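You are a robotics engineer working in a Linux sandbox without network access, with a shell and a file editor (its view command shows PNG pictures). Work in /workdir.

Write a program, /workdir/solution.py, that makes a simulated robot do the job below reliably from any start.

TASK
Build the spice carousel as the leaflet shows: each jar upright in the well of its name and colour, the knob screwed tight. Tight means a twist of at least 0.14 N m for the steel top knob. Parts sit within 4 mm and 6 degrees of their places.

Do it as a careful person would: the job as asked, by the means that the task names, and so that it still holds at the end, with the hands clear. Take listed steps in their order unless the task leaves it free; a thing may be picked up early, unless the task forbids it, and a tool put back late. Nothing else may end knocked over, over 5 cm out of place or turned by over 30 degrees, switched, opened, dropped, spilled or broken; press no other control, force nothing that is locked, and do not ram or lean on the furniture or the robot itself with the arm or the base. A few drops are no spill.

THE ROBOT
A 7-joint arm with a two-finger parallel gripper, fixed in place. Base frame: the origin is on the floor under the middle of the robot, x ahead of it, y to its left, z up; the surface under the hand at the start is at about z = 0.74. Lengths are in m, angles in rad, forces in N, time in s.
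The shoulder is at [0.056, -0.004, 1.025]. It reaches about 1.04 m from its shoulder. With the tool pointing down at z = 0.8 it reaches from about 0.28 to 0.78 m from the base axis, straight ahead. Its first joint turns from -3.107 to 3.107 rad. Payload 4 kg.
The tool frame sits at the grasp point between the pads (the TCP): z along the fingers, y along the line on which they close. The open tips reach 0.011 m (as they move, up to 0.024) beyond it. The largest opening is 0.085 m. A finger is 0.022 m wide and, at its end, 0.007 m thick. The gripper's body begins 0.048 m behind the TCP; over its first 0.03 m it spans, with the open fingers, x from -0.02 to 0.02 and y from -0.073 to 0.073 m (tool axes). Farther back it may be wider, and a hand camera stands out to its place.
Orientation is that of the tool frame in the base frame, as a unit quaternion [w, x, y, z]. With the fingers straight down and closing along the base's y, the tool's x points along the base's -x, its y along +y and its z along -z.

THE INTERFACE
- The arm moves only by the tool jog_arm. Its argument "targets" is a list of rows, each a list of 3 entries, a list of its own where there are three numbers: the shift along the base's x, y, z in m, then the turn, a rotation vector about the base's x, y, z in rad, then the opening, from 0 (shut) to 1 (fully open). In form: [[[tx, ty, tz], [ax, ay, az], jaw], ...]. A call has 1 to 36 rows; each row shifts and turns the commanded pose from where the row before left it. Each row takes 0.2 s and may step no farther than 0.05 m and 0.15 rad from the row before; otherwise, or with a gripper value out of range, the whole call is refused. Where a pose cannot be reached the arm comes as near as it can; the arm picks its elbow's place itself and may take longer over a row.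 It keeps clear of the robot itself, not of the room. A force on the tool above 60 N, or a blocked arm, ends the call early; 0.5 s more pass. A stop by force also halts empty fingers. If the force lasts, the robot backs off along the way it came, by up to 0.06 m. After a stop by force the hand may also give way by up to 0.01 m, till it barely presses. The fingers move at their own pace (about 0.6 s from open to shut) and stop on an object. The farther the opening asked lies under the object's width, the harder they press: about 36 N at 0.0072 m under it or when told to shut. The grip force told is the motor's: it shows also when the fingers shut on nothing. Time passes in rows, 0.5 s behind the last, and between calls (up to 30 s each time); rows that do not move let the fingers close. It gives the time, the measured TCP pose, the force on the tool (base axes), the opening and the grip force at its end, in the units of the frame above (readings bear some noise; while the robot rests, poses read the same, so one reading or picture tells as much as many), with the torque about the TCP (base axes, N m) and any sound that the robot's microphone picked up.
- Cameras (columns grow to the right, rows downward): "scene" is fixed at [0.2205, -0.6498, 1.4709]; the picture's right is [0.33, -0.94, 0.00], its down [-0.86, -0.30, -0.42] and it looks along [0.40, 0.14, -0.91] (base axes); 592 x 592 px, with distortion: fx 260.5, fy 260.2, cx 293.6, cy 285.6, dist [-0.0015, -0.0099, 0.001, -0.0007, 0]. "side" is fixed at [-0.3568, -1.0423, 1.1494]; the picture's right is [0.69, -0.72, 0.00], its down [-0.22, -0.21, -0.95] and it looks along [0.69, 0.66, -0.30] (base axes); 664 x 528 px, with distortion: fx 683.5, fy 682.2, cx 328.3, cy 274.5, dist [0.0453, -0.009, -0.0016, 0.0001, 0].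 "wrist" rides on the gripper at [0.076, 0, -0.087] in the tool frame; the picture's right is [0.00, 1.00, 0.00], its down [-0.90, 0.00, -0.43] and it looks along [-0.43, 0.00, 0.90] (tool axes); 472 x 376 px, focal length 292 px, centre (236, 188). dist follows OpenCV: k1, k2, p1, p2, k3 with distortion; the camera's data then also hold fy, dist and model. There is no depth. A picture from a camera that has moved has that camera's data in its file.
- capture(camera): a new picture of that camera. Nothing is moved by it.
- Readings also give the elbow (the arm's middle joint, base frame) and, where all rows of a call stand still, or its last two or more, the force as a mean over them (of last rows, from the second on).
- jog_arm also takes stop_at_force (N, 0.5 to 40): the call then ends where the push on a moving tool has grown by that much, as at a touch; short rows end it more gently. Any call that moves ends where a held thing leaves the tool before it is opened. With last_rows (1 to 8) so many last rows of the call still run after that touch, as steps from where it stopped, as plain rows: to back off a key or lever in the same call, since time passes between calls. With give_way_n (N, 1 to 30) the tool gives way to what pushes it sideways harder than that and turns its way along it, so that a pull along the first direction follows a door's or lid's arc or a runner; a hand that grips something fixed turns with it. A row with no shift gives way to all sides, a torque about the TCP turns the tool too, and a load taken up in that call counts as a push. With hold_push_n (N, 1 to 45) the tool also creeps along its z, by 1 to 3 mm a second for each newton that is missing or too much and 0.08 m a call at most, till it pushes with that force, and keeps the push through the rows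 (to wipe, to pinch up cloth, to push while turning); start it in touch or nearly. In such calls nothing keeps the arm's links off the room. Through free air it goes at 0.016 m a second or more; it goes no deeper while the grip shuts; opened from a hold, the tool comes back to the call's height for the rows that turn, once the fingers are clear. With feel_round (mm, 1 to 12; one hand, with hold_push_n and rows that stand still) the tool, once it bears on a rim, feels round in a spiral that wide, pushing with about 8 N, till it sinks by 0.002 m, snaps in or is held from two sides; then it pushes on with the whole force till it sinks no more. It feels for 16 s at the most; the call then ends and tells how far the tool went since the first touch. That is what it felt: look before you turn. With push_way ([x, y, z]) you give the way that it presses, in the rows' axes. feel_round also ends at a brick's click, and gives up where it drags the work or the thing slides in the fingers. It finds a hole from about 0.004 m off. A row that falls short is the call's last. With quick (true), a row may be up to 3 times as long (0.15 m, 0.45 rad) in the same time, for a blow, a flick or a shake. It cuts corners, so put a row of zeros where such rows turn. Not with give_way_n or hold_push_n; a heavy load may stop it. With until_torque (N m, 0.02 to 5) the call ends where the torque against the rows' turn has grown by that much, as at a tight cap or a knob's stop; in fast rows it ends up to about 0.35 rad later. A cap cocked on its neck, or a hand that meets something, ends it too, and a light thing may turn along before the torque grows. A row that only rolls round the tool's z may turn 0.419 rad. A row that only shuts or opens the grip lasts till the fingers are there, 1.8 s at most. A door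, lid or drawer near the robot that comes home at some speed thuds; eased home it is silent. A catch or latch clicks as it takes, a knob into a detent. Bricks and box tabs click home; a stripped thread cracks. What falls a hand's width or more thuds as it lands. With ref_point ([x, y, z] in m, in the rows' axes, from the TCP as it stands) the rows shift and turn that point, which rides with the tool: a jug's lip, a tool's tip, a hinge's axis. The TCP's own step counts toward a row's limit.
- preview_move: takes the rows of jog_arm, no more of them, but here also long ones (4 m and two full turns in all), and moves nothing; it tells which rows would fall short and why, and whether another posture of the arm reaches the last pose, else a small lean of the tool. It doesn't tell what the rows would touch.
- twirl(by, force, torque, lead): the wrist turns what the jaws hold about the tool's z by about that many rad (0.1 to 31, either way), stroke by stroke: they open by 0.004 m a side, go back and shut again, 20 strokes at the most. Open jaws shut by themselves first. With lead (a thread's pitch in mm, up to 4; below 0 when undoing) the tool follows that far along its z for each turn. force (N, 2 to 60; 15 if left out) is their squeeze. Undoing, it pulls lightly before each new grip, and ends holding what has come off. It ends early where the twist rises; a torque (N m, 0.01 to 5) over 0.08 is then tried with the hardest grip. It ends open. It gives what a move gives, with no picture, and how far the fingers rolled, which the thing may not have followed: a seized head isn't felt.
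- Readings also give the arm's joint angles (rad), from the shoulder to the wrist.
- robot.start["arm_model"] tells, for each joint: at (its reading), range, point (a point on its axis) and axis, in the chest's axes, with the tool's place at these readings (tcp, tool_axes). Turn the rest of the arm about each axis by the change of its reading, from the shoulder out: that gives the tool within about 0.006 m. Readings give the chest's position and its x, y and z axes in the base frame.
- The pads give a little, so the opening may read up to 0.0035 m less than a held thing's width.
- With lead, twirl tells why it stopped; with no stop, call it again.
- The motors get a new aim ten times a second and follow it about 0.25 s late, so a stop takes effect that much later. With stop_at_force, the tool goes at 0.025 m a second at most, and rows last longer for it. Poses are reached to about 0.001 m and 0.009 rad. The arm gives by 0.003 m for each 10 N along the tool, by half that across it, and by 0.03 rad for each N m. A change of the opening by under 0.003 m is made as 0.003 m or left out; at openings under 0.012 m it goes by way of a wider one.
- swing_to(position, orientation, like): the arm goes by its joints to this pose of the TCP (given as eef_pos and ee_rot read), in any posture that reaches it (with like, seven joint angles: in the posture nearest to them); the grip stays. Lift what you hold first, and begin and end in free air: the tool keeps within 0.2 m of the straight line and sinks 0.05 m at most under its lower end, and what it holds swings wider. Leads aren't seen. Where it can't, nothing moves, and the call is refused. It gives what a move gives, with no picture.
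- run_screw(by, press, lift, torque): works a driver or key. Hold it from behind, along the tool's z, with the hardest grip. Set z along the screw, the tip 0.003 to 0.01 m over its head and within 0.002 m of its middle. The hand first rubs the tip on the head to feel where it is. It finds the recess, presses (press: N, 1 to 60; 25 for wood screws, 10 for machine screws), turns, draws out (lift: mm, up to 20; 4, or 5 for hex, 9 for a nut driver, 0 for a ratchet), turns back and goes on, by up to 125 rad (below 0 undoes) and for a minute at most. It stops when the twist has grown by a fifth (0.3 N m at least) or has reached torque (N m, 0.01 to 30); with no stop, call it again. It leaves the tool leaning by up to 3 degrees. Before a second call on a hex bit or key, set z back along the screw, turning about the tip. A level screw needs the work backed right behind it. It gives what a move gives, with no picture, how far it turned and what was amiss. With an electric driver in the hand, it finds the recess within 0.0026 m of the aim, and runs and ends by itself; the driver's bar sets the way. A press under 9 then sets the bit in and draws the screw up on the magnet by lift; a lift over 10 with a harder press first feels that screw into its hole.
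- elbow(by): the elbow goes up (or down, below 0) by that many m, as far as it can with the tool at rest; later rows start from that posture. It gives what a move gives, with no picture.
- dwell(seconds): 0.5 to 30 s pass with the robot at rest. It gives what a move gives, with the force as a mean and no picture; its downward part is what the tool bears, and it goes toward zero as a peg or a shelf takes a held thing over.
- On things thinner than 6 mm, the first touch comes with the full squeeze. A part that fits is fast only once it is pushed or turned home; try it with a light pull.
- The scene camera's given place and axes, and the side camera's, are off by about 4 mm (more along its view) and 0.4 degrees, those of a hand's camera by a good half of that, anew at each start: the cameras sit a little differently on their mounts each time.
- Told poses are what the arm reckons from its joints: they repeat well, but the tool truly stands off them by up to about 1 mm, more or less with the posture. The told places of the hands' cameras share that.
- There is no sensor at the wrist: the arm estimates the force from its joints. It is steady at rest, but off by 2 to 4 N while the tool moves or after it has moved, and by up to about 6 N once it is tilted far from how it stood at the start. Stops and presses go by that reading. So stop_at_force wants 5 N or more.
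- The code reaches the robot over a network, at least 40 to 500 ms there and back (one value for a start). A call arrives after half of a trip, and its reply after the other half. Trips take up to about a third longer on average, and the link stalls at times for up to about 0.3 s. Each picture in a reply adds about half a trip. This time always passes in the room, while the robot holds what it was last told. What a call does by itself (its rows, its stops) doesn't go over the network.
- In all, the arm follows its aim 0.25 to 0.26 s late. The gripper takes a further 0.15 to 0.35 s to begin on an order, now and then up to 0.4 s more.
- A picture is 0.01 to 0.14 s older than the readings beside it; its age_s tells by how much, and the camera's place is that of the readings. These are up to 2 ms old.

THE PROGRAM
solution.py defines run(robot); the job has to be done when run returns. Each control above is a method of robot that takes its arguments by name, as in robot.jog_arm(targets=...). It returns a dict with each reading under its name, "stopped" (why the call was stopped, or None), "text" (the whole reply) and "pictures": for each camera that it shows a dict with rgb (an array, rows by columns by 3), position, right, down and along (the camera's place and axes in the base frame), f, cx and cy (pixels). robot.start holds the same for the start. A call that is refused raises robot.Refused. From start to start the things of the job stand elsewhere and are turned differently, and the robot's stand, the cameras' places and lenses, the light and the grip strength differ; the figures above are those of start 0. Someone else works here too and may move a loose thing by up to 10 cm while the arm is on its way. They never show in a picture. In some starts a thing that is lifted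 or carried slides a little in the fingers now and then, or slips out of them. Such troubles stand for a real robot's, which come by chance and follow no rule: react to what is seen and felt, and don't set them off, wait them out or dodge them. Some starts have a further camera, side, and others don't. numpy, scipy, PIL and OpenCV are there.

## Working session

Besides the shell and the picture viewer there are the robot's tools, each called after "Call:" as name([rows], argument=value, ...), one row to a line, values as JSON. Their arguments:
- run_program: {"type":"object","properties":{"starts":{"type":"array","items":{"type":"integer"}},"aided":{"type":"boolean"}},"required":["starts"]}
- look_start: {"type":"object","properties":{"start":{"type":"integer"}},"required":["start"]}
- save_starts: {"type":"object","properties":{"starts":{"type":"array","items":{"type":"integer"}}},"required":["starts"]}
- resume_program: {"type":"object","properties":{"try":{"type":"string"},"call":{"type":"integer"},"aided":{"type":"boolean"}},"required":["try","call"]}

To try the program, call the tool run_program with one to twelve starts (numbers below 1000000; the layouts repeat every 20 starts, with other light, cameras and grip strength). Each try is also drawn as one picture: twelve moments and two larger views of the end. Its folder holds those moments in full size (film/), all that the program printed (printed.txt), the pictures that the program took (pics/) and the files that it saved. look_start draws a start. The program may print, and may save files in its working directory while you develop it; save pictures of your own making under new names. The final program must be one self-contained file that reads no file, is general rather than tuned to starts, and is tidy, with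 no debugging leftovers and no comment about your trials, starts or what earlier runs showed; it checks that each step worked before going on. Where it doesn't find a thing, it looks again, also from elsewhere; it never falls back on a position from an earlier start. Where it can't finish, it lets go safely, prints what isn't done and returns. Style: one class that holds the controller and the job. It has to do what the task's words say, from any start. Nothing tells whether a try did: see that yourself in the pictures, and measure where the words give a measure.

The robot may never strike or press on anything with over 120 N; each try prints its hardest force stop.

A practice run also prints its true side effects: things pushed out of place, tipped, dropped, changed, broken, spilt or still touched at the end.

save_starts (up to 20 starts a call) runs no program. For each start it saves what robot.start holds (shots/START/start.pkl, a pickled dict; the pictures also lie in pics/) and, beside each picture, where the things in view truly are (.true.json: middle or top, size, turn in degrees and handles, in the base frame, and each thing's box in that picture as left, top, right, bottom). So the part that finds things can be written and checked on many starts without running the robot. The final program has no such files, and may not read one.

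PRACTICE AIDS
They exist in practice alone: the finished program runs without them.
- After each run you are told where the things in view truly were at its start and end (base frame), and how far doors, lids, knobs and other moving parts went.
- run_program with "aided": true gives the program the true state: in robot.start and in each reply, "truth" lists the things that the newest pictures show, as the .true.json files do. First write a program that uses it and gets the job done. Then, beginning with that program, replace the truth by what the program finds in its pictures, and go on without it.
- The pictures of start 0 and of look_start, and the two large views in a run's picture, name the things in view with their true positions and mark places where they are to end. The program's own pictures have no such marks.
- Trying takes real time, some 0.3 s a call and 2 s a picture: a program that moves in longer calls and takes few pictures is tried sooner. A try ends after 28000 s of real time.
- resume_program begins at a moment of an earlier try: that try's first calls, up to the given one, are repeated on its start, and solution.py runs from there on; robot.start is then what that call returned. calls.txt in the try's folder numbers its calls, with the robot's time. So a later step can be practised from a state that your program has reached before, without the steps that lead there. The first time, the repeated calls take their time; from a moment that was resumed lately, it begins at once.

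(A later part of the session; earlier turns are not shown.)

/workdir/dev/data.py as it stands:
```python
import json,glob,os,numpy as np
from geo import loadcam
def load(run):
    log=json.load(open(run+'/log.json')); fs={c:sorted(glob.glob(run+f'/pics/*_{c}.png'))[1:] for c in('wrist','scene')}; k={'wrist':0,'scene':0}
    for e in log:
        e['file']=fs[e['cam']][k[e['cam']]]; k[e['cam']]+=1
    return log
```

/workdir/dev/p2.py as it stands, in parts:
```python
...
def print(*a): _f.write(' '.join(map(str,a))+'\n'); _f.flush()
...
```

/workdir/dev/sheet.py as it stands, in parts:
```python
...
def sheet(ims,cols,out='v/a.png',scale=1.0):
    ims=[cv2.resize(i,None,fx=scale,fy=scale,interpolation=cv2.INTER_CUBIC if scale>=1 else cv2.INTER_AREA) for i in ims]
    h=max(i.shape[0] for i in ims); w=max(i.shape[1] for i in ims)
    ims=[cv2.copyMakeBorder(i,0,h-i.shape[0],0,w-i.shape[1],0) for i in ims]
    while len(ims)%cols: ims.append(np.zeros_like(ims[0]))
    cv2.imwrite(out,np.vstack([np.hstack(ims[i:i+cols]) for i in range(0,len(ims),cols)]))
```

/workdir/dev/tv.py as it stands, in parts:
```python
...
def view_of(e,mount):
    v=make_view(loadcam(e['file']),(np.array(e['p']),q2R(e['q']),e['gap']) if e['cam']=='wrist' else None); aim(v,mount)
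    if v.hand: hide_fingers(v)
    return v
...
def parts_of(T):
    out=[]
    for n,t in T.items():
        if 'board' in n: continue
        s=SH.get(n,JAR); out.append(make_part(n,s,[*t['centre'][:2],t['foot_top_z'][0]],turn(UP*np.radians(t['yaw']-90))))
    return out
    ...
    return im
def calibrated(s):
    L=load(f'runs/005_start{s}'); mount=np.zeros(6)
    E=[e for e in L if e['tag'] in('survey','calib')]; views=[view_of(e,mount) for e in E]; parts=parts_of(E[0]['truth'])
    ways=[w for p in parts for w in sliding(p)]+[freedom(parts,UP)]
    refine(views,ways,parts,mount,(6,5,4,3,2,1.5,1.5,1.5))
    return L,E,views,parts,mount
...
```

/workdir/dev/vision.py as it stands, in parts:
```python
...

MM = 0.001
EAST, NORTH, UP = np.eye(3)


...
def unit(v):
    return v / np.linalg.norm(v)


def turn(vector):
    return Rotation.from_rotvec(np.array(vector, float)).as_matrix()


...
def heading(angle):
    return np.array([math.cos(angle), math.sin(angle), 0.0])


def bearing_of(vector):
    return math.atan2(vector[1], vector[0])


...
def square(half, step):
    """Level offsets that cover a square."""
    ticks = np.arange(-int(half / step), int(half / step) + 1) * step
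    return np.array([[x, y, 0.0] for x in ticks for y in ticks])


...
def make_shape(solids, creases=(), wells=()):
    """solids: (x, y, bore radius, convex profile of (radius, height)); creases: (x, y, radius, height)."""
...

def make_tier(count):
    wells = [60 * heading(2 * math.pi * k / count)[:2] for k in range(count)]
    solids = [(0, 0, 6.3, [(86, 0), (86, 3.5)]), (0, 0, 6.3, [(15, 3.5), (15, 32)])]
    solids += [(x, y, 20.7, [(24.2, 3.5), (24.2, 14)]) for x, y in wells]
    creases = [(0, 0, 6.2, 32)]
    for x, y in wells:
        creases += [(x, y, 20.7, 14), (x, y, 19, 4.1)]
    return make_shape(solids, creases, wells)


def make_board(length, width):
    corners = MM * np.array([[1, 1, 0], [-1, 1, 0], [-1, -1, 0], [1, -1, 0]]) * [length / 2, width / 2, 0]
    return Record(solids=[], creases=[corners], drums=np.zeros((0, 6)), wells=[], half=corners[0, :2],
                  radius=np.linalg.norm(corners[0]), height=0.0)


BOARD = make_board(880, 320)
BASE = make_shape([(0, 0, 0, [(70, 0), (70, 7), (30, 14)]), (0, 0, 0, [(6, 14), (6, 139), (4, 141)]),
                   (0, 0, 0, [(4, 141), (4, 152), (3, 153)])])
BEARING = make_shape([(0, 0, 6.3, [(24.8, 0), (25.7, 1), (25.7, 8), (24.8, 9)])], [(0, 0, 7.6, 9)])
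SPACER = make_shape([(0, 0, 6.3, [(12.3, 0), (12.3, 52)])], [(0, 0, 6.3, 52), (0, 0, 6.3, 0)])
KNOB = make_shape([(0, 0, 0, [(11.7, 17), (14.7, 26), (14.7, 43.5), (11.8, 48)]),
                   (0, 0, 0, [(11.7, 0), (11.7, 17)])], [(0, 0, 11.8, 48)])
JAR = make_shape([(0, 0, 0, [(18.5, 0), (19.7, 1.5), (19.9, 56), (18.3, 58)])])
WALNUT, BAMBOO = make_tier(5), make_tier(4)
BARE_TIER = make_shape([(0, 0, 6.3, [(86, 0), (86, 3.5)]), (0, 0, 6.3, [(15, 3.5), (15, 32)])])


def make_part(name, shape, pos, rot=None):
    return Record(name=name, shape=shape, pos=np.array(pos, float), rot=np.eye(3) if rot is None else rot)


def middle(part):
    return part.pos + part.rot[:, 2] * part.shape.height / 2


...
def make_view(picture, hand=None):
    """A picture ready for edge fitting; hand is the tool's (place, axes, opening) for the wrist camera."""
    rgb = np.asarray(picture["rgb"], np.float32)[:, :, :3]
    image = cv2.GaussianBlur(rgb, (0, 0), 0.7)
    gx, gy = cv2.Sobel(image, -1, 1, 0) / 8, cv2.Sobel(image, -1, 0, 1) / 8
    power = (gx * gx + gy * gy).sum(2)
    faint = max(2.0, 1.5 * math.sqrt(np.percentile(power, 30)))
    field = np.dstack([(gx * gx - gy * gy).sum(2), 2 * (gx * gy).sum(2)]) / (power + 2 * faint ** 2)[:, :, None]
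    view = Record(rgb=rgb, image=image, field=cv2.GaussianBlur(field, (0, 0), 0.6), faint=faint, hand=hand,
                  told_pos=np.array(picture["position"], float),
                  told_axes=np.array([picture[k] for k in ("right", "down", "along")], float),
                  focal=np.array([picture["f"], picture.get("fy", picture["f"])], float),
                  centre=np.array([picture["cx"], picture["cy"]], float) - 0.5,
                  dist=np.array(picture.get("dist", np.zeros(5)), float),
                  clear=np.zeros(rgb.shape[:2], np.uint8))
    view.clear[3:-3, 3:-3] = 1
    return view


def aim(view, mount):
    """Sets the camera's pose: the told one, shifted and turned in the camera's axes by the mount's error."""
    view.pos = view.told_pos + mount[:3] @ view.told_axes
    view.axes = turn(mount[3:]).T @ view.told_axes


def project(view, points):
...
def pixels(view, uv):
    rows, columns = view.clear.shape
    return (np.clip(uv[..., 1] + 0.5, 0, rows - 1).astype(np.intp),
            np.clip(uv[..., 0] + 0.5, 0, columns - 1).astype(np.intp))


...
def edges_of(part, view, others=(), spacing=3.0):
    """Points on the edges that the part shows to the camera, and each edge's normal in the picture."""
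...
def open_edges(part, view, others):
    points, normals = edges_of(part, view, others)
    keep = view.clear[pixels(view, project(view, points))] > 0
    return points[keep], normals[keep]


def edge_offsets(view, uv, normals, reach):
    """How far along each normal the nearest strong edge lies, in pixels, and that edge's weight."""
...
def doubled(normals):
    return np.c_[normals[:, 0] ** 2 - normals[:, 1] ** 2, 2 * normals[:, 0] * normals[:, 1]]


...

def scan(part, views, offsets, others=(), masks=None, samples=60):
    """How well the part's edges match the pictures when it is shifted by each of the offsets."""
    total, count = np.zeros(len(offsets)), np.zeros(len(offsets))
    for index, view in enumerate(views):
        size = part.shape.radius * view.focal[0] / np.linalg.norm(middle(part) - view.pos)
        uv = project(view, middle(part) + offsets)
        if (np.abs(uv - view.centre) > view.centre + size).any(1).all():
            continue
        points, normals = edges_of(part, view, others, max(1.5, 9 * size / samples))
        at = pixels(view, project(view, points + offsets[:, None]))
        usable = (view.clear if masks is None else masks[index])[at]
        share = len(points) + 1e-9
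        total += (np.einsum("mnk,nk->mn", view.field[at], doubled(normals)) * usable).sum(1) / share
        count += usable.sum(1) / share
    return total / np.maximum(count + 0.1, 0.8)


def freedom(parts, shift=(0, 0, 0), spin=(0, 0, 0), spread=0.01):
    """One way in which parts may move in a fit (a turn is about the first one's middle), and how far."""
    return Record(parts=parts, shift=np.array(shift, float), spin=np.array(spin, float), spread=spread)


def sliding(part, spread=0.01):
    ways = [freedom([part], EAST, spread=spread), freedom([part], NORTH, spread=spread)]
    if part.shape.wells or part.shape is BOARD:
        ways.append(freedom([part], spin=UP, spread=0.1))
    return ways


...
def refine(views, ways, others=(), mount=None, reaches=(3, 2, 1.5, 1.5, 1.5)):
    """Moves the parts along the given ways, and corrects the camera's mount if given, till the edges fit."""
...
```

View /workdir/start0/pics/000_scene.png

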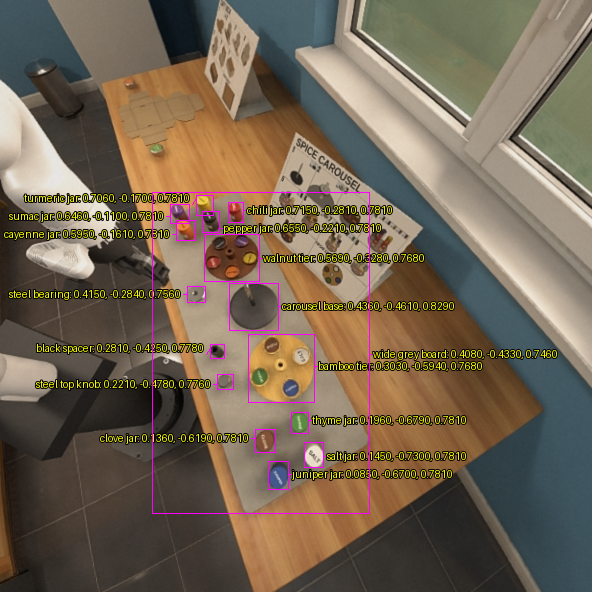

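```bash
cd /workdir; cat dev/geo.py; python -c "
import sys; sys.path.insert(0,'dev')
from tv import *
ims=[]
for s in [1,7,13]:
    L=load(f'runs/005_start{s}')
    ims+=[cv2.imread(e['file']) for e in L if e['tag']=='survey']
sheet(ims,4,scale=0.9)
"; head -c 1500 layouts.txt; cat shots/3/pics/000_scene.true.json | head -c 1500
```

```text
import numpy as np, cv2, json, pickle
def loadcam(p):
    c=json.load(open(p.replace('.png','.json')))
    c={k:(np.array(v) if isinstance(v,list) else v) for k,v in c.items()}
    c['rgb']=cv2.imread(p)[:,:,::-1].copy()
    return c
def K(c): return np.array([[c['f'],0,c['cx']],[0,c.get('fy',c['f']),c['cy']],[0,0,1.]])
def ray(c,uv):
    p=cv2.undistortPoints(np.array(uv,float).reshape(-1,1,2),K(c),np.array(c.get('dist',np.zeros(5)),float)).reshape(-1,2)
    d=p[:,:1]*c['right']+p[:,1:]*c['down']+c['along']
    return d
def onz(c,uv,z):
    d=ray(c,uv); return c['position']+d*((z-c['position'][2])/d[:,2:])
def proj(c,P):
    P=np.array(P,float).reshape(-1,3)-c['position']
    Q=P@np.array([c['right'],c['down'],c['along']]).T
    return cv2.projectPoints(Q,np.zeros(3),np.zeros(3),K(c),np.array(c.get('dist',np.zeros(5)),float))[0].reshape(-1,2)
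def tri(obs):
    A=np.zeros((3,3));b=np.zeros(3)
    for c,uv in obs:
        d=ray(c,uv)[0]; d/=np.linalg.norm(d); M=np.eye(3)-np.outer(d,d); A+=M; b+=M@c['position']
    return np.linalg.solve(A,b)
def plane(c,o,ex,ey,xr,yr,res):
    xs=np.arange(xr[0],xr[1],res); ys=np.arange(yr[0],yr[1],res)
    X,Y=np.meshgrid(xs,ys); P=np.array(o)+X[...,None]*np.array(ex)+Y[...,None]*np.array(ey)
    uv=proj(c,P).reshape(*X.shape,2).astype(np.float32)
    return cv2.remap(c['rgb'],uv[...,0],uv[...,1],cv2.INTER_CUBIC)[:,:,::-1].copy()
def grid(im,xr,yr,res,step=0.01,lab=2):
    o=im.copy()
    for k in range(int(np.ceil(xr[0]/step)),int(xr[1]/step)+1):
        x=int(round((k*step-xr[0])/res)); cv2.line(o,(x,0),(x,im.shape[0]),(0,255,255) if k%lab==0 else (255,255,0),1)
    for k in range(int(np.ceil(yr[0]/step)),int(yr[1]/step)+1):
        y=int(round((k*step-yr[0])/res)); cv2.line(o,(0,y),(im.shape[1],y),(0,255,255) if k%lab==0 else (255,255,0),1)
    im=cv2.addWeighted(im,0.75,o,0.25,0)
    for k in range(int(np.ceil(xr[0]/step)),int(xr[1]/step)+1):
        if k%lab==0: cv2.putText(im,str(int(round(k*step*1000))),(int((k*step-xr[0])/res)-8,12),0,0.4,(0,255,0),1)
    for k in range(int(np.ceil(yr[0]/step)),int(yr[1]/step)+1):
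        if k%lab==0: cv2.putText(im,str(int(round(k*step*1000))),(0,int((k*step-yr[0])/res)+4),0,0.4,(0,255,0),1)
    return im
== 0 [0.3486, -0.2993, 1.0153] [0.0, 0.0, 1.0, 0.0] [0.0001, 0.0001, 1.0247] ['scene', 'wrist', 'side'] [((592, 592, 3), 260.5), ((376, 472, 3), 292.0), ((528, 664, 3), 683.5)] [ 0.2205 -0.6498  1.4709]
    carousel base [0.436, -0.461, 0.829] [0.14, 0.14, 0.153] -135.0 [0.752, 0.905]
    steel bearing [0.415, -0.284, 0.756] [0.052, 0.052, 0.009] -135.0 [0.752, 0.761]
    chili jar [0.715, -0.281, 0.781] [0.04, 0.04, 0.058] -149.0 [0.752, 0.81]
    cayenne jar [0.595, -0.161, 0.781] [0.04, 0.04, 0.058] -126.0 [0.752, 0.81]
    turmeric jar [0.706, -0.17, 0.781] [0.04, 0.04, 0.058] -115.0 [0.752, 0.81]
    sumac jar [0.646, -0.11, 0.781] [0.04, 0.04, 0.058] -141.0 [0.752, 0.81]
    pepper jar [0.655, -0.221, 0.781] [0.04, 0.04, 0.058] -132.0 [0.752, 0.81]
    walnut tier [0.569, -0.328, 0.768] [0.172, 0.172, 0.032] -135.0 [0.752, 0.784]
    thyme jar [0.196, -0.679, 0.781] [0.04, 0.04, 0.058] -149.0 [0.752, 0.81]
    juniper jar [0.085, -0.67, 0.781] [0.04, 0.04, 0.058] -126.0 [0.752, 0.81]
    salt jar [0.145, -0.73, 0.781] [0.04, 0.04, 0.058] -115.0 [0.752, 0.81]
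    clove jar [0.136, -0.619, 0.781] [0.04, 0.04, 0.058] -141.0 [0.752, 0.81]
    bamboo tier [0.303, -0.594, 0.768] [0.172, 0.172, 0.032] -135.0 [0.752, 0.784]
    black spacer [0.281, -0.425, 0.778] [0.025, 0.025, 0.052] -135.0 [0.752, 0.804]
    steel top knob [0.221, -0.478, 0.776] [0.03, 0.03, 0.048] -135.0 [0.752, 0.8]
    wide grey board [0.408, -0.433, 0.746] [0.88, 0.32, 0.012] -135.0 [0.74, 0.752]
== 1 [0.{"time_s": 0.0, "things": [{"name": "carousel base", "centre": [0.442, -0.458, 0.829], "size": [0.14, 0.14, 0.153], "yaw": -134.0, "tilt": 0, "foot_top_z": [0.752, 0.905], "box": [252, 276, 299, 329]}, {"name": "steel bearing", "centre": [0.417, -0.282, 0.756], "size": [0.052, 0.052, 0.009], "yaw": -134.0, "tilt": 0, "foot_top_z": [0.752, 0.761], "box": [210, 289, 228, 305]}, {"name": "chili jar", "centre": [0.716, -0.272, 0.781], "size": [0.04, 0.04, 0.058], "yaw": -148.0, "tilt": 0, "foot_top_z": [0.752, 0.81], "box": [249, 216, 262, 235]}, {"name": "cayenne jar", "centre": [0.593, -0.155, 0.781], "size": [0.04, 0.04, 0.058], "yaw": -125.0, "tilt": 0, "foot_top_z": [0.752, 0.81], "box": [200, 232, 217, 252]}, {"name": "turmeric jar", "centre": [0.704, -0.161, 0.781], "size": [0.04, 0.04, 0.058], "yaw": -114.0, "tilt": 0, "foot_top_z": [0.752, 0.81], "box": [218, 212, 232, 231]}, {"name": "sumac jar", "centre": [0.643, -0.103, 0.781], "size": [0.04, 0.04, 0.058], "yaw": -140.0, "tilt": 0, "foot_top_z": [0.752, 0.81], "box": [195, 219, 210, 238]}, {"name": "pepper jar", "centre": [0.655, -0.213, 0.781], "size": [0.04, 0.04, 0.058], "yaw": -131.0, "tilt": 0, "foot_top_z": [0.752, 0.81], "box": [225, 224, 240, 244]}, {"name": "walnut tier", "centre": [0.572, -0.322, 0.768], "size": [0.172, 0.172, 0.032], "yaw": -134.0, "tilt": 0, "foot_top_z": [0.752, 0.784], "box":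 [226, 244, 278, 286]}, {"name": "thyme jar", "centre": [0.207, -0.682, 0.781], "size": [0.04, 0.04, 0.058], "yaw"
```

View /workdir/v/a.png

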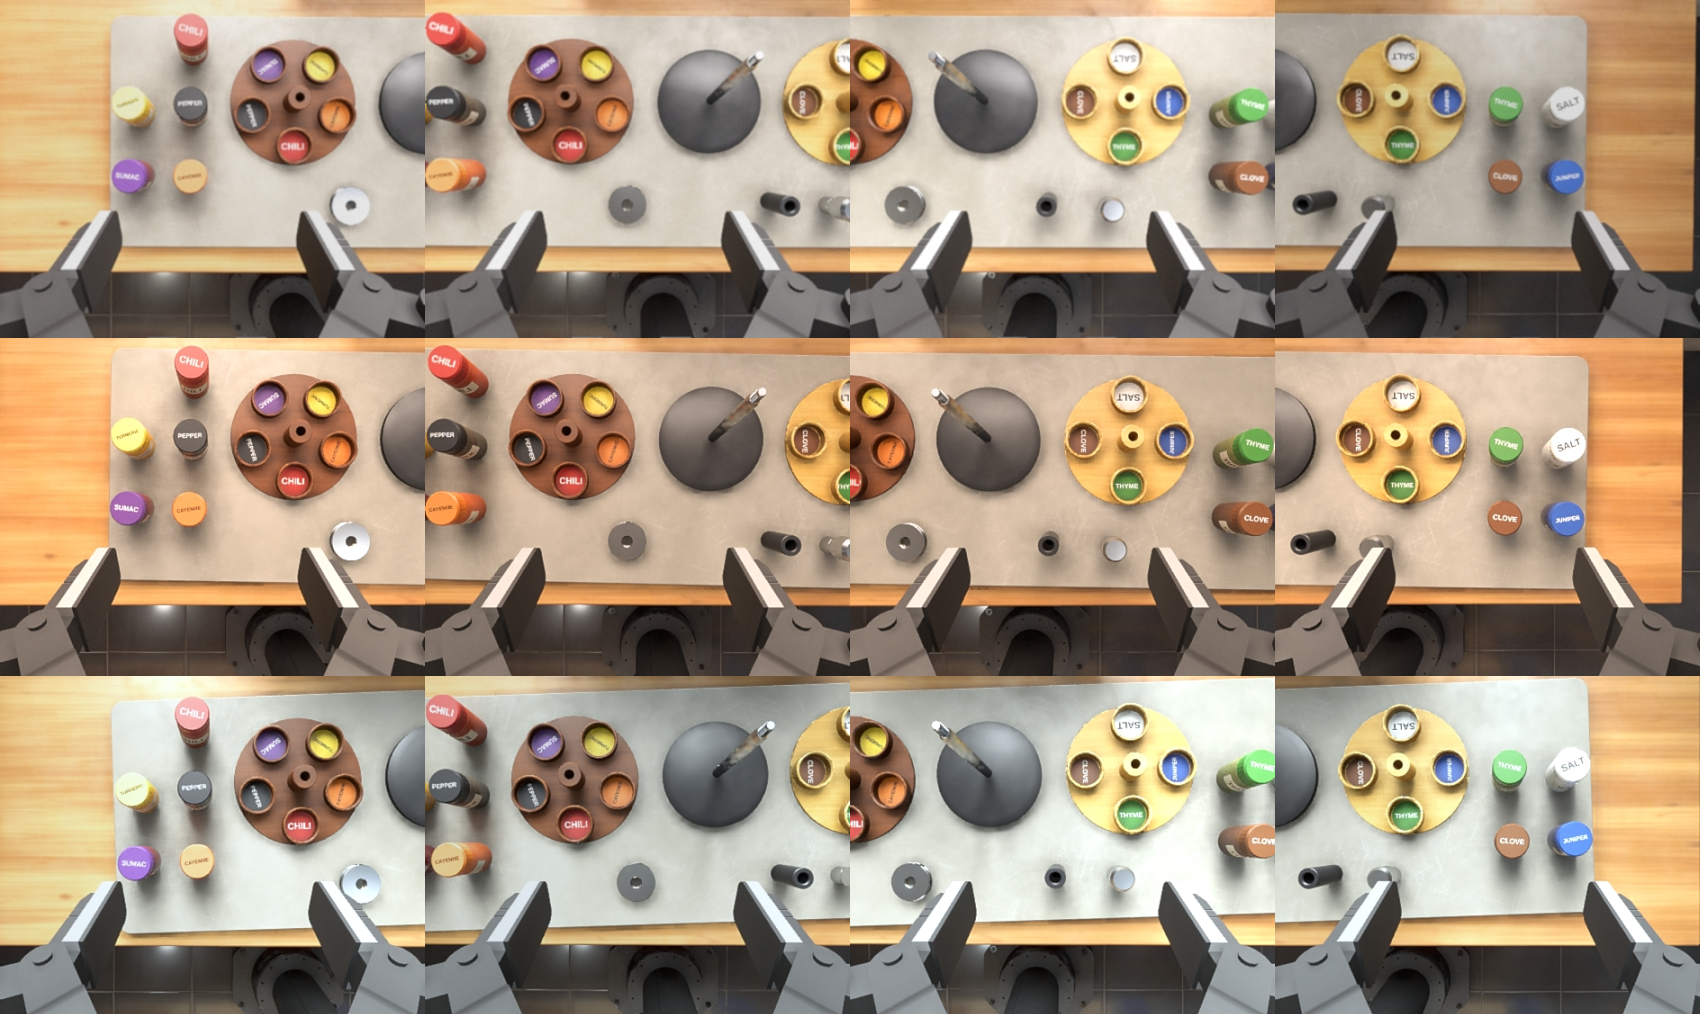

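```bash
cd /workdir; cat > dev/tune.py <<'EOF'
from tv import *
from collections import defaultdict
acc=defaultdict(list)
def collect(p,v,parts):
    P,n=open_edges(p,v,parts)
    if not len(P): return
    uv=project(v,P); off,w=edge_offsets(v,uv,n,2)
    loc=(P-p.pos)@p.rot
    allp=np.vstack(p.shape.solids+p.shape.creases)
    cen=np.vstack([np.repeat([l[:,:2].mean(0)],len(l),0) for l in p.shape.solids+p.shape.creases])
    d=np.linalg.norm(loc[:,None]-allp[None],axis=2); k=d.argmin(1)
    for i in range(len(P)):
        j=k[i]; rad=loc[i,:2]-cen[j]; r=np.linalg.norm(allp[j,:2]-cen[j])
        key=(p.name if p.shape is not JAR else 'jar',round(r*1000,1),round(allp[j,2]*1000,1) if abs(allp[j,2]-loc[i,2])<1e-5 else -1)
        er=p.rot@np.r_[unit(rad),0]
        a=((project(v,P[i]+1e-5*er)-uv[i])@n[i])/1e-2; b=((project(v,P[i]+1e-5*UP)-uv[i])@n[i])/1e-2
        acc[key].append((a,b,off[i],w[i]))
for s in [1,2,3,7,13,16]:
    L=load(f'runs/005_start{s}'); mount=np.zeros(6)
    E=[e for e in L if e['tag'] in('survey','calib')]; views=[view_of(e,mount) for e in E]; parts=parts_of(E[0]['truth'])
    refine(views,[w for p in parts for w in sliding(p)],parts,mount,(6,5,4,3,2,1.5,1.5,1.5))
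    print(s,(mount*1000).round(1))
    for v in views:
        for p in parts: collect(p,v,parts)
    for e in L:
        if e['tag']=='pre':
            v=view_of(e,mount); ps=parts_of(e['truth']); p=[p for p in ps if p.name==e['cur']][0]
            refine([v],sliding(p),ps,None,(6,4,3,2,1.5)); collect(p,v,ps)
for k in sorted(acc):
    A=np.array(acc[k])
    if len(A)<150: continue
    x=np.zeros(2)
    for sc in (2,1,0.7,0.7):
        w=A[:,3]/(1+((A[:,2]-A[:,:2]@x)/sc)**2)**2
        x=np.linalg.solve(A[:,:2].T@(A[:,:2]*w[:,None])+np.eye(2)*1,A[:,:2].T@(A[:,2]*w))
    print(k,len(A),'dr %.2f dz %.2f'%tuple(x),'w %.2f -> %.2f'%(A[:,3].mean(),w.mean()))
EOF
time python dev/tune.py
```

```text
1 [ 0.6 -2.4 -4.2 -3.6  3.1 -0.8]
2 [ 0.6 -0.4  1.   0.9  1.   1.1]
3 [ 0.   0.3  4.1 -1.8  4.8  4.5]
7 [ 1.5 -0.4 -1.8 -0.  -1.2 -0.3]
13 [-2.8  2.3  1.4  0.3 -1.7 -1.7]
16 [ 0.2 -0.6 -1.7 -1.8  3.4  4.5]
('bamboo tier', np.float64(6.2), np.float64(32.0)) 716 dr -0.12 dz 0.33 w 1.00 -> 0.68
('bamboo tier', np.float64(15.0), -1) 375 dr -0.32 dz 0.00 w 0.71 -> 0.37
('bamboo tier', np.float64(15.0), np.float64(3.5)) 756 dr -0.24 dz 0.88 w 0.74 -> 0.49
('bamboo tier', np.float64(15.0), np.float64(32.0)) 961 dr -0.47 dz 0.43 w 0.94 -> 0.60
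('bamboo tier', np.float64(19.0), np.float64(4.1)) 6383 dr 0.70 dz 0.58 w 0.91 -> 0.51
('bamboo tier', np.float64(20.7), np.float64(14.0)) 9202 dr 0.10 dz -0.22 w 0.97 -> 0.60
('bamboo tier', np.float64(24.2), -1) 572 dr -0.22 dz -0.00 w 0.85 -> 0.48
('bamboo tier', np.float64(24.2), np.float64(3.5)) 4448 dr -0.44 dz -0.29 w 0.86 -> 0.39
('bamboo tier', np.float64(24.2), np.float64(14.0)) 6297 dr 0.06 dz 0.25 w 0.88 -> 0.45
('bamboo tier', np.float64(86.0), np.float64(0.0)) 1687 dr -0.88 dz -1.45 w 0.96 -> 0.49
('bamboo tier', np.float64(86.0), np.float64(3.5)) 6598 dr -0.50 dz 0.52 w 0.93 -> 0.60
('black spacer', np.float64(6.3), np.float64(52.0)) 641 dr 0.24 dz -0.99 w 0.87 -> 0.55
('black spacer', np.float64(12.3), -1) 813 dr -0.14 dz -0.00 w 0.98 -> 0.79
('black spacer', np.float64(12.3), np.float64(0.0)) 558 dr -0.03 dz 1.23 w 0.99 -> 0.80
('black spacer', np.float64(12.3), np.float64(52.0)) 630 dr 0.10 dz -0.43 w 0.99 -> 0.75
('carousel base', np.float64(6.0), -1) 1468 dr -0.08 dz 0.00 w 0.83 -> 0.45
('carousel base', np.float64(6.0), np.float64(14.0)) 203 dr -0.11 dz 0.16 w 0.89 -> 0.56
('carousel base', np.float64(70.0), np.float64(0.0)) 2637 dr 0.16 dz 2.41 w 0.98 -> 0.67
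('carousel base', np.float64(70.0), np.float64(7.0)) 2379 dr 0.05 dz 0.74 w 0.97 -> 0.68
('jar', np.float64(18.3), np.float64(58.0)) 325 dr 0.16 dz 0.20 w 0.94 -> 0.59
('jar', np.float64(19.7), -1) 1999 dr -0.09 dz 0.17 w 0.85 -> 0.48
('jar', np.float64(19.7), np.float64(1.5)) 3444 dr -0.05 dz -0.03 w 0.88 -> 0.60
('jar', np.float64(19.9), -1) 1737 dr -0.01 dz 0.20 w 0.94 -> 0.61
('jar', np.float64(19.9), np.float64(56.0)) 4143 dr 0.08 dz -0.04 w 0.98 -> 0.72
('steel bearing', np.float64(7.6), np.float64(9.0)) 474 dr 0.05 dz 0.23 w 0.82 -> 0.50
('steel bearing', np.float64(25.7), np.float64(1.0)) 421 dr 0.21 dz 0.03 w 0.82 -> 0.50
('steel bearing', np.float64(25.7), np.float64(8.0)) 1047 dr 0.06 dz 0.45 w 0.92 -> 0.62
('steel top knob', np.float64(11.7), np.float64(0.0)) 412 dr 0.25 dz 0.95 w 0.91 -> 0.69
('steel top knob', np.float64(11.7), np.float64(17.0)) 195 dr 0.15 dz -0.21 w 0.54 -> 0.28
('steel top knob', np.float64(11.8), np.float64(48.0)) 1240 dr 0.24 dz 0.44 w 0.84 -> 0.51
('steel top knob', np.float64(14.7), -1) 277 dr 0.09 dz 0.12 w 0.72 -> 0.46
('steel top knob', np.float64(14.7), np.float64(26.0)) 432 dr 0.09 dz -0.52 w 0.70 -> 0.35
('steel top knob', np.float64(14.7), np.float64(43.5)) 745 dr 0.39 dz -0.22 w 0.96 -> 0.48
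('walnut tier', np.float64(6.2), np.float64(32.0)) 283 dr 0.04 dz 0.31 w 0.99 -> 0.79
('walnut tier', np.float64(15.0), np.float64(3.5)) 297 dr 0.05 dz 1.42 w 0.78 -> 0.54
('walnut tier', np.float64(15.0), np.float64(32.0)) 410 dr 0.22 dz -1.11 w 0.76 -> 0.46
('walnut tier', np.float64(19.0), np.float64(4.1)) 2407 dr 0.87 dz 0.90 w 0.87 -> 0.54
('walnut tier', np.float64(20.7), np.float64(14.0)) 3738 dr 0.26 dz -0.57 w 0.90 -> 0.51
('walnut tier', np.float64(24.2), -1) 281 dr -0.23 dz -0.00 w 0.83 -> 0.36
('walnut tier', np.float64(24.2), np.float64(3.5)) 2068 dr 0.11 dz 0.86 w 0.88 -> 0.49
('walnut tier', np.float64(24.2), np.float64(14.0)) 2340 dr 0.00 dz -1.28 w 0.89 -> 0.31
('walnut tier', np.float64(86.0), np.float64(0.0)) 1327 dr 0.04 dz 1.03 w 0.99 -> 0.77
('walnut tier', np.float64(86.0), np.float64(3.5)) 1679 dr -0.06 dz -0.23 w 0.97 -> 0.75
real	0m40.427s
user	0m38.436s
sys	0m0.685s
```

```bash
cd /workdir; python - <<'EOF'
import re
s=open('dev/vision.py').read()
old=s[s.index("def make_tier(count):"):s.index("def make_part(")]
new='''def make_tier(count):
    wells = [60 * heading(2 * math.pi * k / count)[:2] for k in range(count)]
    solids = [(0, 0, 6.3, [(85.7, 0.3), (85.7, 3.8)]), (0, 0, 6.3, [(14.8, 4), (14.8, 32)])]
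    solids += [(x, y, 20.8, [(24.1, 3.8), (24.1, 13.8)]) for x, y in wells]
    creases = [(0, 0, 6.2, 32)]
    for x, y in wells:
        creases += [(x, y, 20.8, 13.8), (x, y, 19.7, 4.6)]
    return make_shape(solids, creases, wells)


def make_board(length, width):
    corners = MM * np.array([[1, 1, 0], [-1, 1, 0], [-1, -1, 0], [1, -1, 0]]) * [length / 2, width / 2, 0]
    return Record(solids=[], creases=[corners], drums=np.zeros((0, 6)), wells=[], half=corners[0, :2],
                  radius=np.linalg.norm(corners[0]), height=0.0)


BOARD = make_board(880, 320)
BASE = make_shape([(0, 0, 0, [(68, 0), (70.1, 2.3), (70.1, 7.7), (30, 14)]),
                   (0, 0, 0, [(6, 14), (6, 139), (4, 141)]), (0, 0, 0, [(4, 141), (4, 152), (3, 153)])])
BEARING = make_shape([(0, 0, 6.3, [(24.8, 0), (25.8, 1), (25.8, 8.3), (24.8, 9)])], [(0, 0, 7.6, 9)])
SPACER = make_shape([(0, 0, 6.3, [(11.2, 0), (12.3, 1.1), (12.3, 51.5), (11.8, 52)])],
                    [(0, 0, 6.5, 51.5), (0, 0, 6.5, 0.5)])
KNOB = make_shape([(0, 0, 0, [(11.8, 17), (14.8, 25.5), (15, 43.5), (12, 48.3)]),
                   (0, 0, 0, [(11, 0), (11.9, 0.9), (11.8, 17)])], [(0, 0, 12, 48.3)])
JAR = make_shape([(0, 0, 0, [(18.5, 0), (19.7, 1.5), (19.9, 56), (18.4, 58)])])
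WALNUT, BAMBOO, BARE_TIER = make_tier(5), make_tier(4), make_tier(0)


'''
open('dev/vision.py','w').write(s.replace(old,new))
EOF
time python dev/tv.py; grep '^==' layouts.txt | cut -c1-110 | head -20
```

```text
1 3.1 [ 0.5 -2.  -5.3 -3.3  3.2 -0.6] mean [ 0.65 -0.46  1.04] sd [0.4  0.41 0.  ] carob0.86 steeb0.76 chilj0.88 cayej0.86 turmj0.77 sumaj0.80 peppj0.80 walnt0.69 thymj0.82 junij0.85 saltj0.72 clovj0.87 bambt0.74 blacs0.87 steek0.72
2 3.5 [ 0.6  0.1 -0.3  1.4  0.7  1.1] mean [-0.31 -0.12  1.34] sd [0.41 0.35 0.  ] carob0.90 steeb0.75 chilj0.94 cayej0.83 turmj0.87 sumaj0.92 peppj0.85 walnt0.77 thymj0.84 junij0.84 saltj0.80 clovj0.89 bambt0.80 blacs0.92 steek0.78
3 3.1 [ 0.3  0.8  2.7 -1.3  4.7  4.2] mean [-0.15 -0.26  1.34] sd [0.46 0.39 0.  ] carob0.85 steeb0.75 chilj0.87 cayej0.87 turmj0.85 sumaj0.91 peppj0.76 walnt0.78 thymj0.79 junij0.84 saltj0.76 clovj0.86 bambt0.79 blacs0.90 steek0.76
7 3.2 [ 1.6 -0.2 -2.5 -0.2 -1.3 -0.1] mean [ 0.1  -0.1   0.56] sd [0.33 0.43 0.  ] carob0.90 steeb0.80 chilj0.95 cayej0.90 turmj0.75 sumaj0.84 peppj0.83 walnt0.74 thymj0.82 junij0.89 saltj0.78 clovj0.90 bambt0.79 blacs0.91 steek0.78
13 3.1 [-2.6  2.6  0.6  0.4 -1.7 -1.8] mean [0.45 0.84 0.63] sd [0.75 0.48 0.  ] carob0.85 steeb0.79 chilj0.89 cayej0.84 turmj0.76 sumaj0.85 peppj0.73 walnt0.72 thymj0.79 junij0.86 saltj0.74 clovj0.81 bambt0.75 blacs0.87 steek0.71
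16 3.4 [ 0.3 -0.  -2.8 -1.   3.4  4.6] mean [ 0.73 -0.55  1.16] sd [0.5  0.41 0.  ] carob0.91 steeb0.77 chilj0.92 cayej0.88 turmj0.82 sumaj0.90 peppj0.81 walnt0.78 thymj0.84 junij0.87 saltj0.79 clovj0.90 bambt0.81 blacs0.91 steek0.76
== 0 [0.3486, -0.2993, 1.0153] [0.0, 0.0, 1.0, 0.0] [0.0001, 0.0001, 1.0247] ['scene', 'wrist', 'side'] [((592
== 1 [0.044, -0.3737, 1.1] [0.0, 0.0, 1.0, 0.0] [0.0, 0.0, 1.0249] ['scene', 'wrist', 'side'] [((592, 592, 3),
== 2 [0.3634, -0.3009, 1.0404] [0.0, 0.001, 1.0, 0.0] [-0.0001, -0.0001, 1.0248] ['scene', 'wrist', 'side'] [(
== 3 [0.4549, -0.0678, 1.0775] [0.0, 0.001, 1.0, 0.0] [0.0, -0.0002, 1.0247] ['scene', 'wrist', 'side'] [((592
== 4 [0.4457, -0.1833, 1.0757] [0.0, -0.001, 1.0, -0.001] [0.0, 0.0001, 1.0248] ['scene', 'wrist', 'side'] [((
== 5 [0.46, -0.0084, 1.0728] [0.001, 0.001, 1.0, 0.0] [-0.0002, 0.0001, 1.0247] ['scene', 'wrist', 'side'] [((
== 6 [0.4187, -0.1239, 1.0959] [-0.001, -0.001, 1.0, 0.0] [0.0001, 0.0, 1.0248] ['scene', 'wrist', 'side'] [((
== 7 [0.2881, -0.3536, 1.0775] [0.0, 0.0, 1.0, 0.0] [0.0001, 0.0001, 1.0247] ['scene', 'wrist', 'side'] [((592
== 8 [0.3739, -0.2529, 1.022] [0.0, 0.0, 1.0, 0.0] [-0.0, -0.0001, 1.0245] ['scene', 'wrist', 'side'] [((592, 
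== 9 [0.3474, -0.3009, 1.0388] [0.0, 0.0, 1.0, 0.0] [-0.0, -0.0001, 1.0248] ['scene', 'wrist', 'side'] [((592,
== 10 [0.1594, -0.4312, 1.022] [0.0, 0.0, 1.0, 0.0] [-0.0001, -0.0, 1.0248] ['scene', 'wrist', 'side'] [((592,
== 11 [0.488, -0.2388, 0.999] [0.001, 0.0, 1.0, 0.001] [-0.0001, 0.0001, 1.025] ['scene', 'wrist', 'side'] [((
== 12 [0.5178, -0.1258, 0.9951] [0.0, 0.0, 1.0, 0.0] [0.0002, 0.0001, 1.0249] ['scene', 'wrist', 'side'] [((59
== 13 [0.3687, -0.2744, 1.089] [-0.001, 0.0, 1.0, 0.001] [0.0, 0.0001, 1.0248] ['scene', 'wrist', 'side'] [((5
== 14 [0.4211, -0.1844, 1.0776] [0.0, 0.001, 1.0, 0.0] [-0.0002, -0.0, 1.0247] ['scene', 'wrist', 'side'] [((5
== 15 [0.412, -0.2342, 1.1047] [-0.002, 0.0, 1.0, -0.003] [-0.0001, 0.0001, 1.025] ['scene', 'wrist', 'side'] 
== 16 [0.1311, -0.4727, 1.008] [0.0, 0.0, 1.0, 0.0] [0.0, 0.0001, 1.0248] ['scene', 'wrist', 'side'] [((592, 5
== 17 [0.0185, -0.4301, 1.0091] [0.0, 0.0, 1.0, 0.001] [0.0001, 0.0001, 1.0248] ['scene', 'wrist', 'side'] [((
== 18 [0.4695, -0.1196, 1.0611] [0.0, 0.0, 1.0, 0.0] [0.0002, 0.0, 1.0247] ['scene', 'wrist', 'side'] [((592, 
== 19 [0.461, -0.2627, 1.0573] [0.0, 0.0, 1.0, 0.001] [0.0001, 0.0, 1.0251] ['scene', 'wrist', 'side'] [((592,
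real	0m22.699s
user	0m26.372s
sys	0m0.471s
```

```bash
cd /workdir; cat > dev/find.py <<'EOF'


# ---------------------------------------------------------------- finding things

def sample(view, points):
    """The colours at the points, and which of the points lie in the usable picture."""
    at = pixels(view, project(view, points))
    return view.image[at], (view.clear[at] > 0) & ((points - view.pos) @ view.axes[2] > 0.02)


def find_board(views, level):
    """The grey board, by its outline against the warmer table top; its y axis points to the robot."""
    cell, band = 5 * MM, 3
    plan = square(1.2, cell) + level * UP
    size = math.isqrt(len(plan))
    warmth, seen = np.zeros(len(plan)), np.zeros(len(plan))
    for view in views:
        colour, usable = sample(view, plan)
        warmth += usable * np.clip((colour[:, 0] - colour[:, 2]) / (colour.sum(1) + 30), -0.05, 0.25)
        seen += usable
    warmth = np.where(seen > 0, warmth / np.maximum(seen, 1), 0.1).reshape(size, size).T.astype(np.float32)
    length, width = np.round(2 * BOARD.half / cell).astype(int) + 1
    outer = np.pad(np.zeros((width, length), np.float32), band, constant_values=1)
    inner = np.pad(np.pad(np.zeros((width - 2 * band, length - 2 * band), np.float32), band, constant_values=1), band)
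    kernel = outer / outer.sum() - inner / inner.sum()
    best = (-1.0, 0.0, None)
    for degrees in np.arange(0, 180, 1.5):
        warp = cv2.getRotationMatrix2D((size // 2, size // 2), degrees, 1)
        match = cv2.filter2D(cv2.warpAffine(warmth, warp, (size, size)), -1, kernel)
        _, contrast, _, spot = cv2.minMaxLoc(match)
        if contrast > best[0]:
            best = (contrast, math.radians(degrees), (np.array(spot) - size // 2) * cell)
    contrast, angle, spot = best
    centre = turn(angle * UP) @ [*spot, level]
    if heading(angle + math.pi / 2) @ centre > 0:
        angle += math.pi
    return make_part("board", BOARD, centre, turn(angle * UP)), contrast


def unexplained(view, parts):
    """The usable picture less the edges of the parts that are known."""
    lines = np.zeros_like(view.clear)
    for part in parts:
        lines[pixels(view, project(view, edges_of(part, view, parts, 1.0)[0]))] = 1
    return view.clear * (1 - cv2.dilate(lines, np.ones((5, 5), np.uint8)))


def candidates(shape, stances, spots, views, masks, count):
    """The likeliest poses of a shape round the spots; a stance is (orientation, height of its middle)."""
    offsets, found = square(TILE / 2, 3 * MM), []
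    for rot, height in stances:
        for spot in spots:
            part = make_part("", shape, [*spot[:2], height] - rot[:, 2] * shape.height / 2, rot)
            scores = scan(part, views, offsets, masks)
            part.pos += offsets[scores.argmax()]
            found.append((scores.max(), part))
    chosen = []
    for score, part in sorted(found, key=lambda item: -item[0]):
        if len(chosen) < count and all(np.linalg.norm(middle(part) - middle(one)) > 8 * MM for one in chosen):
            part.score = score
            chosen.append(part)
    return chosen
EOF
python - <<'EOF'
s=open('/workdir/dev/vision.py').read()
old=s[s.index("def scan("):s.index("def freedom(")]
new='''def scan(part, views, offsets, masks, samples=50):
    """How well the part's edges match the pictures when it is shifted by each of the offsets."""
    total, count = np.zeros(len(offsets)), np.zeros(len(offsets))
    for view, mask in zip(views, masks):
        size = part.shape.radius * view.focal[0] / np.linalg.norm(middle(part) - view.pos)
        uv = project(view, np.vstack([np.zeros(3), offsets]) + middle(part))
        if (np.abs(uv - view.centre) > view.centre + size).any(1).all():
            continue
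        points, normals = edges_of(part, view, (), max(1.5, 9 * size / samples))
        at = pixels(view, project(view, points + offsets[:, None]))
        total += (np.einsum("mnk,nk->mn", view.wide_field[at], doubled(normals)) * mask[at]).mean(1)
        count += mask[at].mean(1)
    return total / (count + 0.5)


'''
s=s.replace(old,new).replace("faint=faint, hand=hand,\n","faint=faint, hand=hand,\n                  wide_field=cv2.GaussianBlur(field, (0, 0), 1.2),\n").replace("MM = 0.001\n","MM = 0.001\nTILE = 48 * MM\n")
open('/workdir/dev/vision.py','w').write(s)
EOF
cat > dev/lib.py <<'EOF'
import sys,time,pickle,json; sys.path.insert(0,'/workdir/dev')
exec(open('/workdir/dev/vision.py').read()+open('/workdir/dev/find.py').read())
from data import load; from geo import loadcam; from sheet import sheet
np.set_printoptions(suppress=True,precision=4,linewidth=180)
_t=open('/workdir/dev/tv.py').read(); exec(_t[_t.index('def q2R'):_t.index('def calibrated')])
EOF
cat > dev/t1.py <<'EOF'
from lib import *
ims=[]
for s in range(20):
    st=pickle.load(open(f'shots/{s}/start.pkl','rb')); T={t['name']:t for t in json.load(open(f'shots/{s}/pics/000_scene.true.json'))['things']}
    v=make_view(st['pictures']['scene']); aim(v,np.zeros(6)); t0=time.time()
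    b,c=find_board([v],0.752); t=T['wide grey board']
    print(s,round(time.time()-t0,1),round(c,3),((b.pos-t['centre'])*1000).round(0),round(math.degrees(bearing_of(b.rot[:,0]))-t['yaw']-180,1))
    im=v.rgb.astype(np.uint8)[:,:,::-1].copy()
    cv2.polylines(im,[project(v,BOARD.creases[0]@b.rot.T+b.pos).astype(np.int32)],True,(0,255,0),1)
    K=np.array([[-0.44,-0.22,-0.012],[0.44,-0.22,-0.012],[0.44,-0.22-0.06,0.26],[-0.44,-0.22-0.06,0.26]])
    cv2.polylines(im,[project(v,K@b.rot.T+b.pos).astype(np.int32)],True,(0,0,255),1)
    ims.append(im)
sheet(ims[:12],4,scale=0.75)
EOF
python dev/t1.py
```

```text
0 1.5 0.11 [-5.  9.  6.] 0.0Traceback (most recent call last):
  File "/workdir/dev/t1.py", line 6, in <module>
    b,c=find_board([v],0.752); t=T['wide grey board']
                                 ~^^^^^^^^^^^^^^^^^^^
KeyError: 'wide grey board'
```

View /workdir/v/a.png

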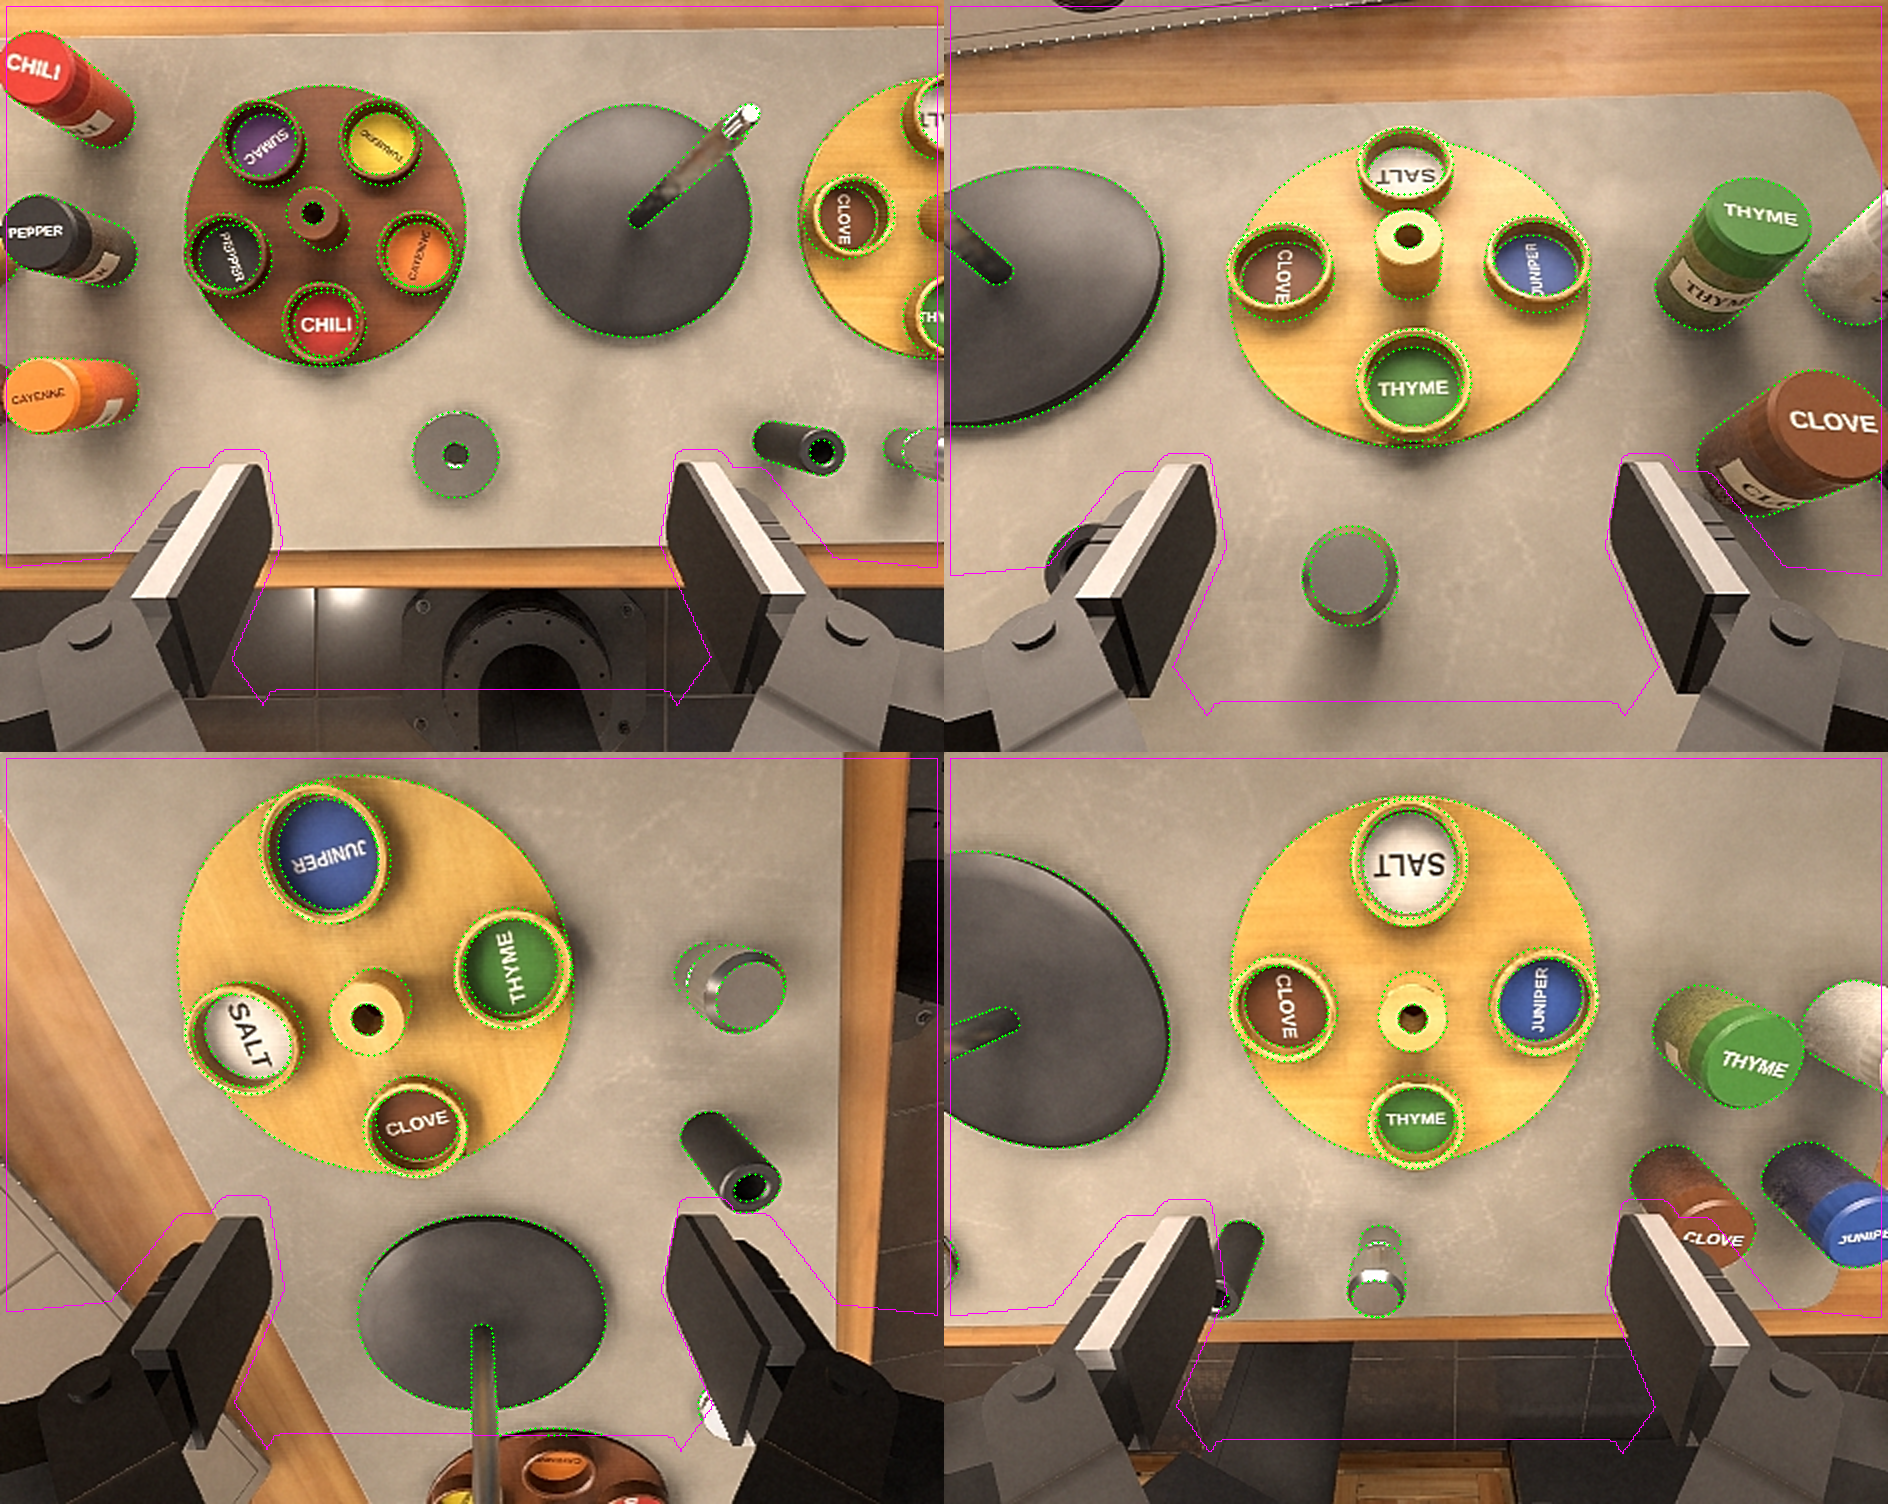

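```bash
cd /workdir; sed -i "s/t=T\['wide grey board'\]/t=[t for n,t in T.items() if 'board' in n]; t=t[0] if t else dict(centre=np.zeros(3),yaw=0,name='-')/; s/,1))$/,1),t['name'])/" dev/t1.py; sed -i "s/-0.22/-0.21/g" dev/t1.py; python dev/t1.py
```

```text
0 1.6 0.11 [-5.  9.  6.] 0.0 wide grey board
1 1.4 0.088 [ 428. -428.  752.] -135.0 -
2 1.3 0.101 [1. 4. 6.] -0.5 wide grey board
3 1.4 0.122 [ 418. -431.  752.] -133.5 -
4 1.5 0.105 [-13.   9.   6.] 0.5 wide grey board
5 1.3 0.113 [ 442. -413.  752.] -133.5 -
6 1.3 0.116 [2. 8. 6.] 1.0 wide grey board
7 1.4 0.071 [2. 4. 6.] -0.5 wide grey board
8 1.3 0.12 [1. 6. 6.] 0.0 wide grey board
9 1.2 0.113 [-0.  3.  6.] -0.5 wide grey board
10 1.2 0.124 [ 2. -4.  6.] 0.5 wide grey board
11 1.2 0.111 [1. 9. 6.] 0.0 wide grey board
12 1.3 0.122 [ 0. -1.  6.] 0.0 wide grey board
13 1.4 0.108 [0. 5. 6.] 1.0 wide grey board
14 1.3 0.143 [3. 5. 6.] 0.0 wide grey board
15 1.3 0.118 [10.  4.  6.] 1.0 wide grey board
16 1.3 0.119 [-3.  2.  6.] -1.0 wide grey board
17 1.3 0.082 [ 396. -424.  752.] -135.0 -
18 1.4 0.112 [7. 2. 6.] -0.5 wide grey board
19 1.3 0.11 [13. -0.  6.] 0.0 wide grey board
```

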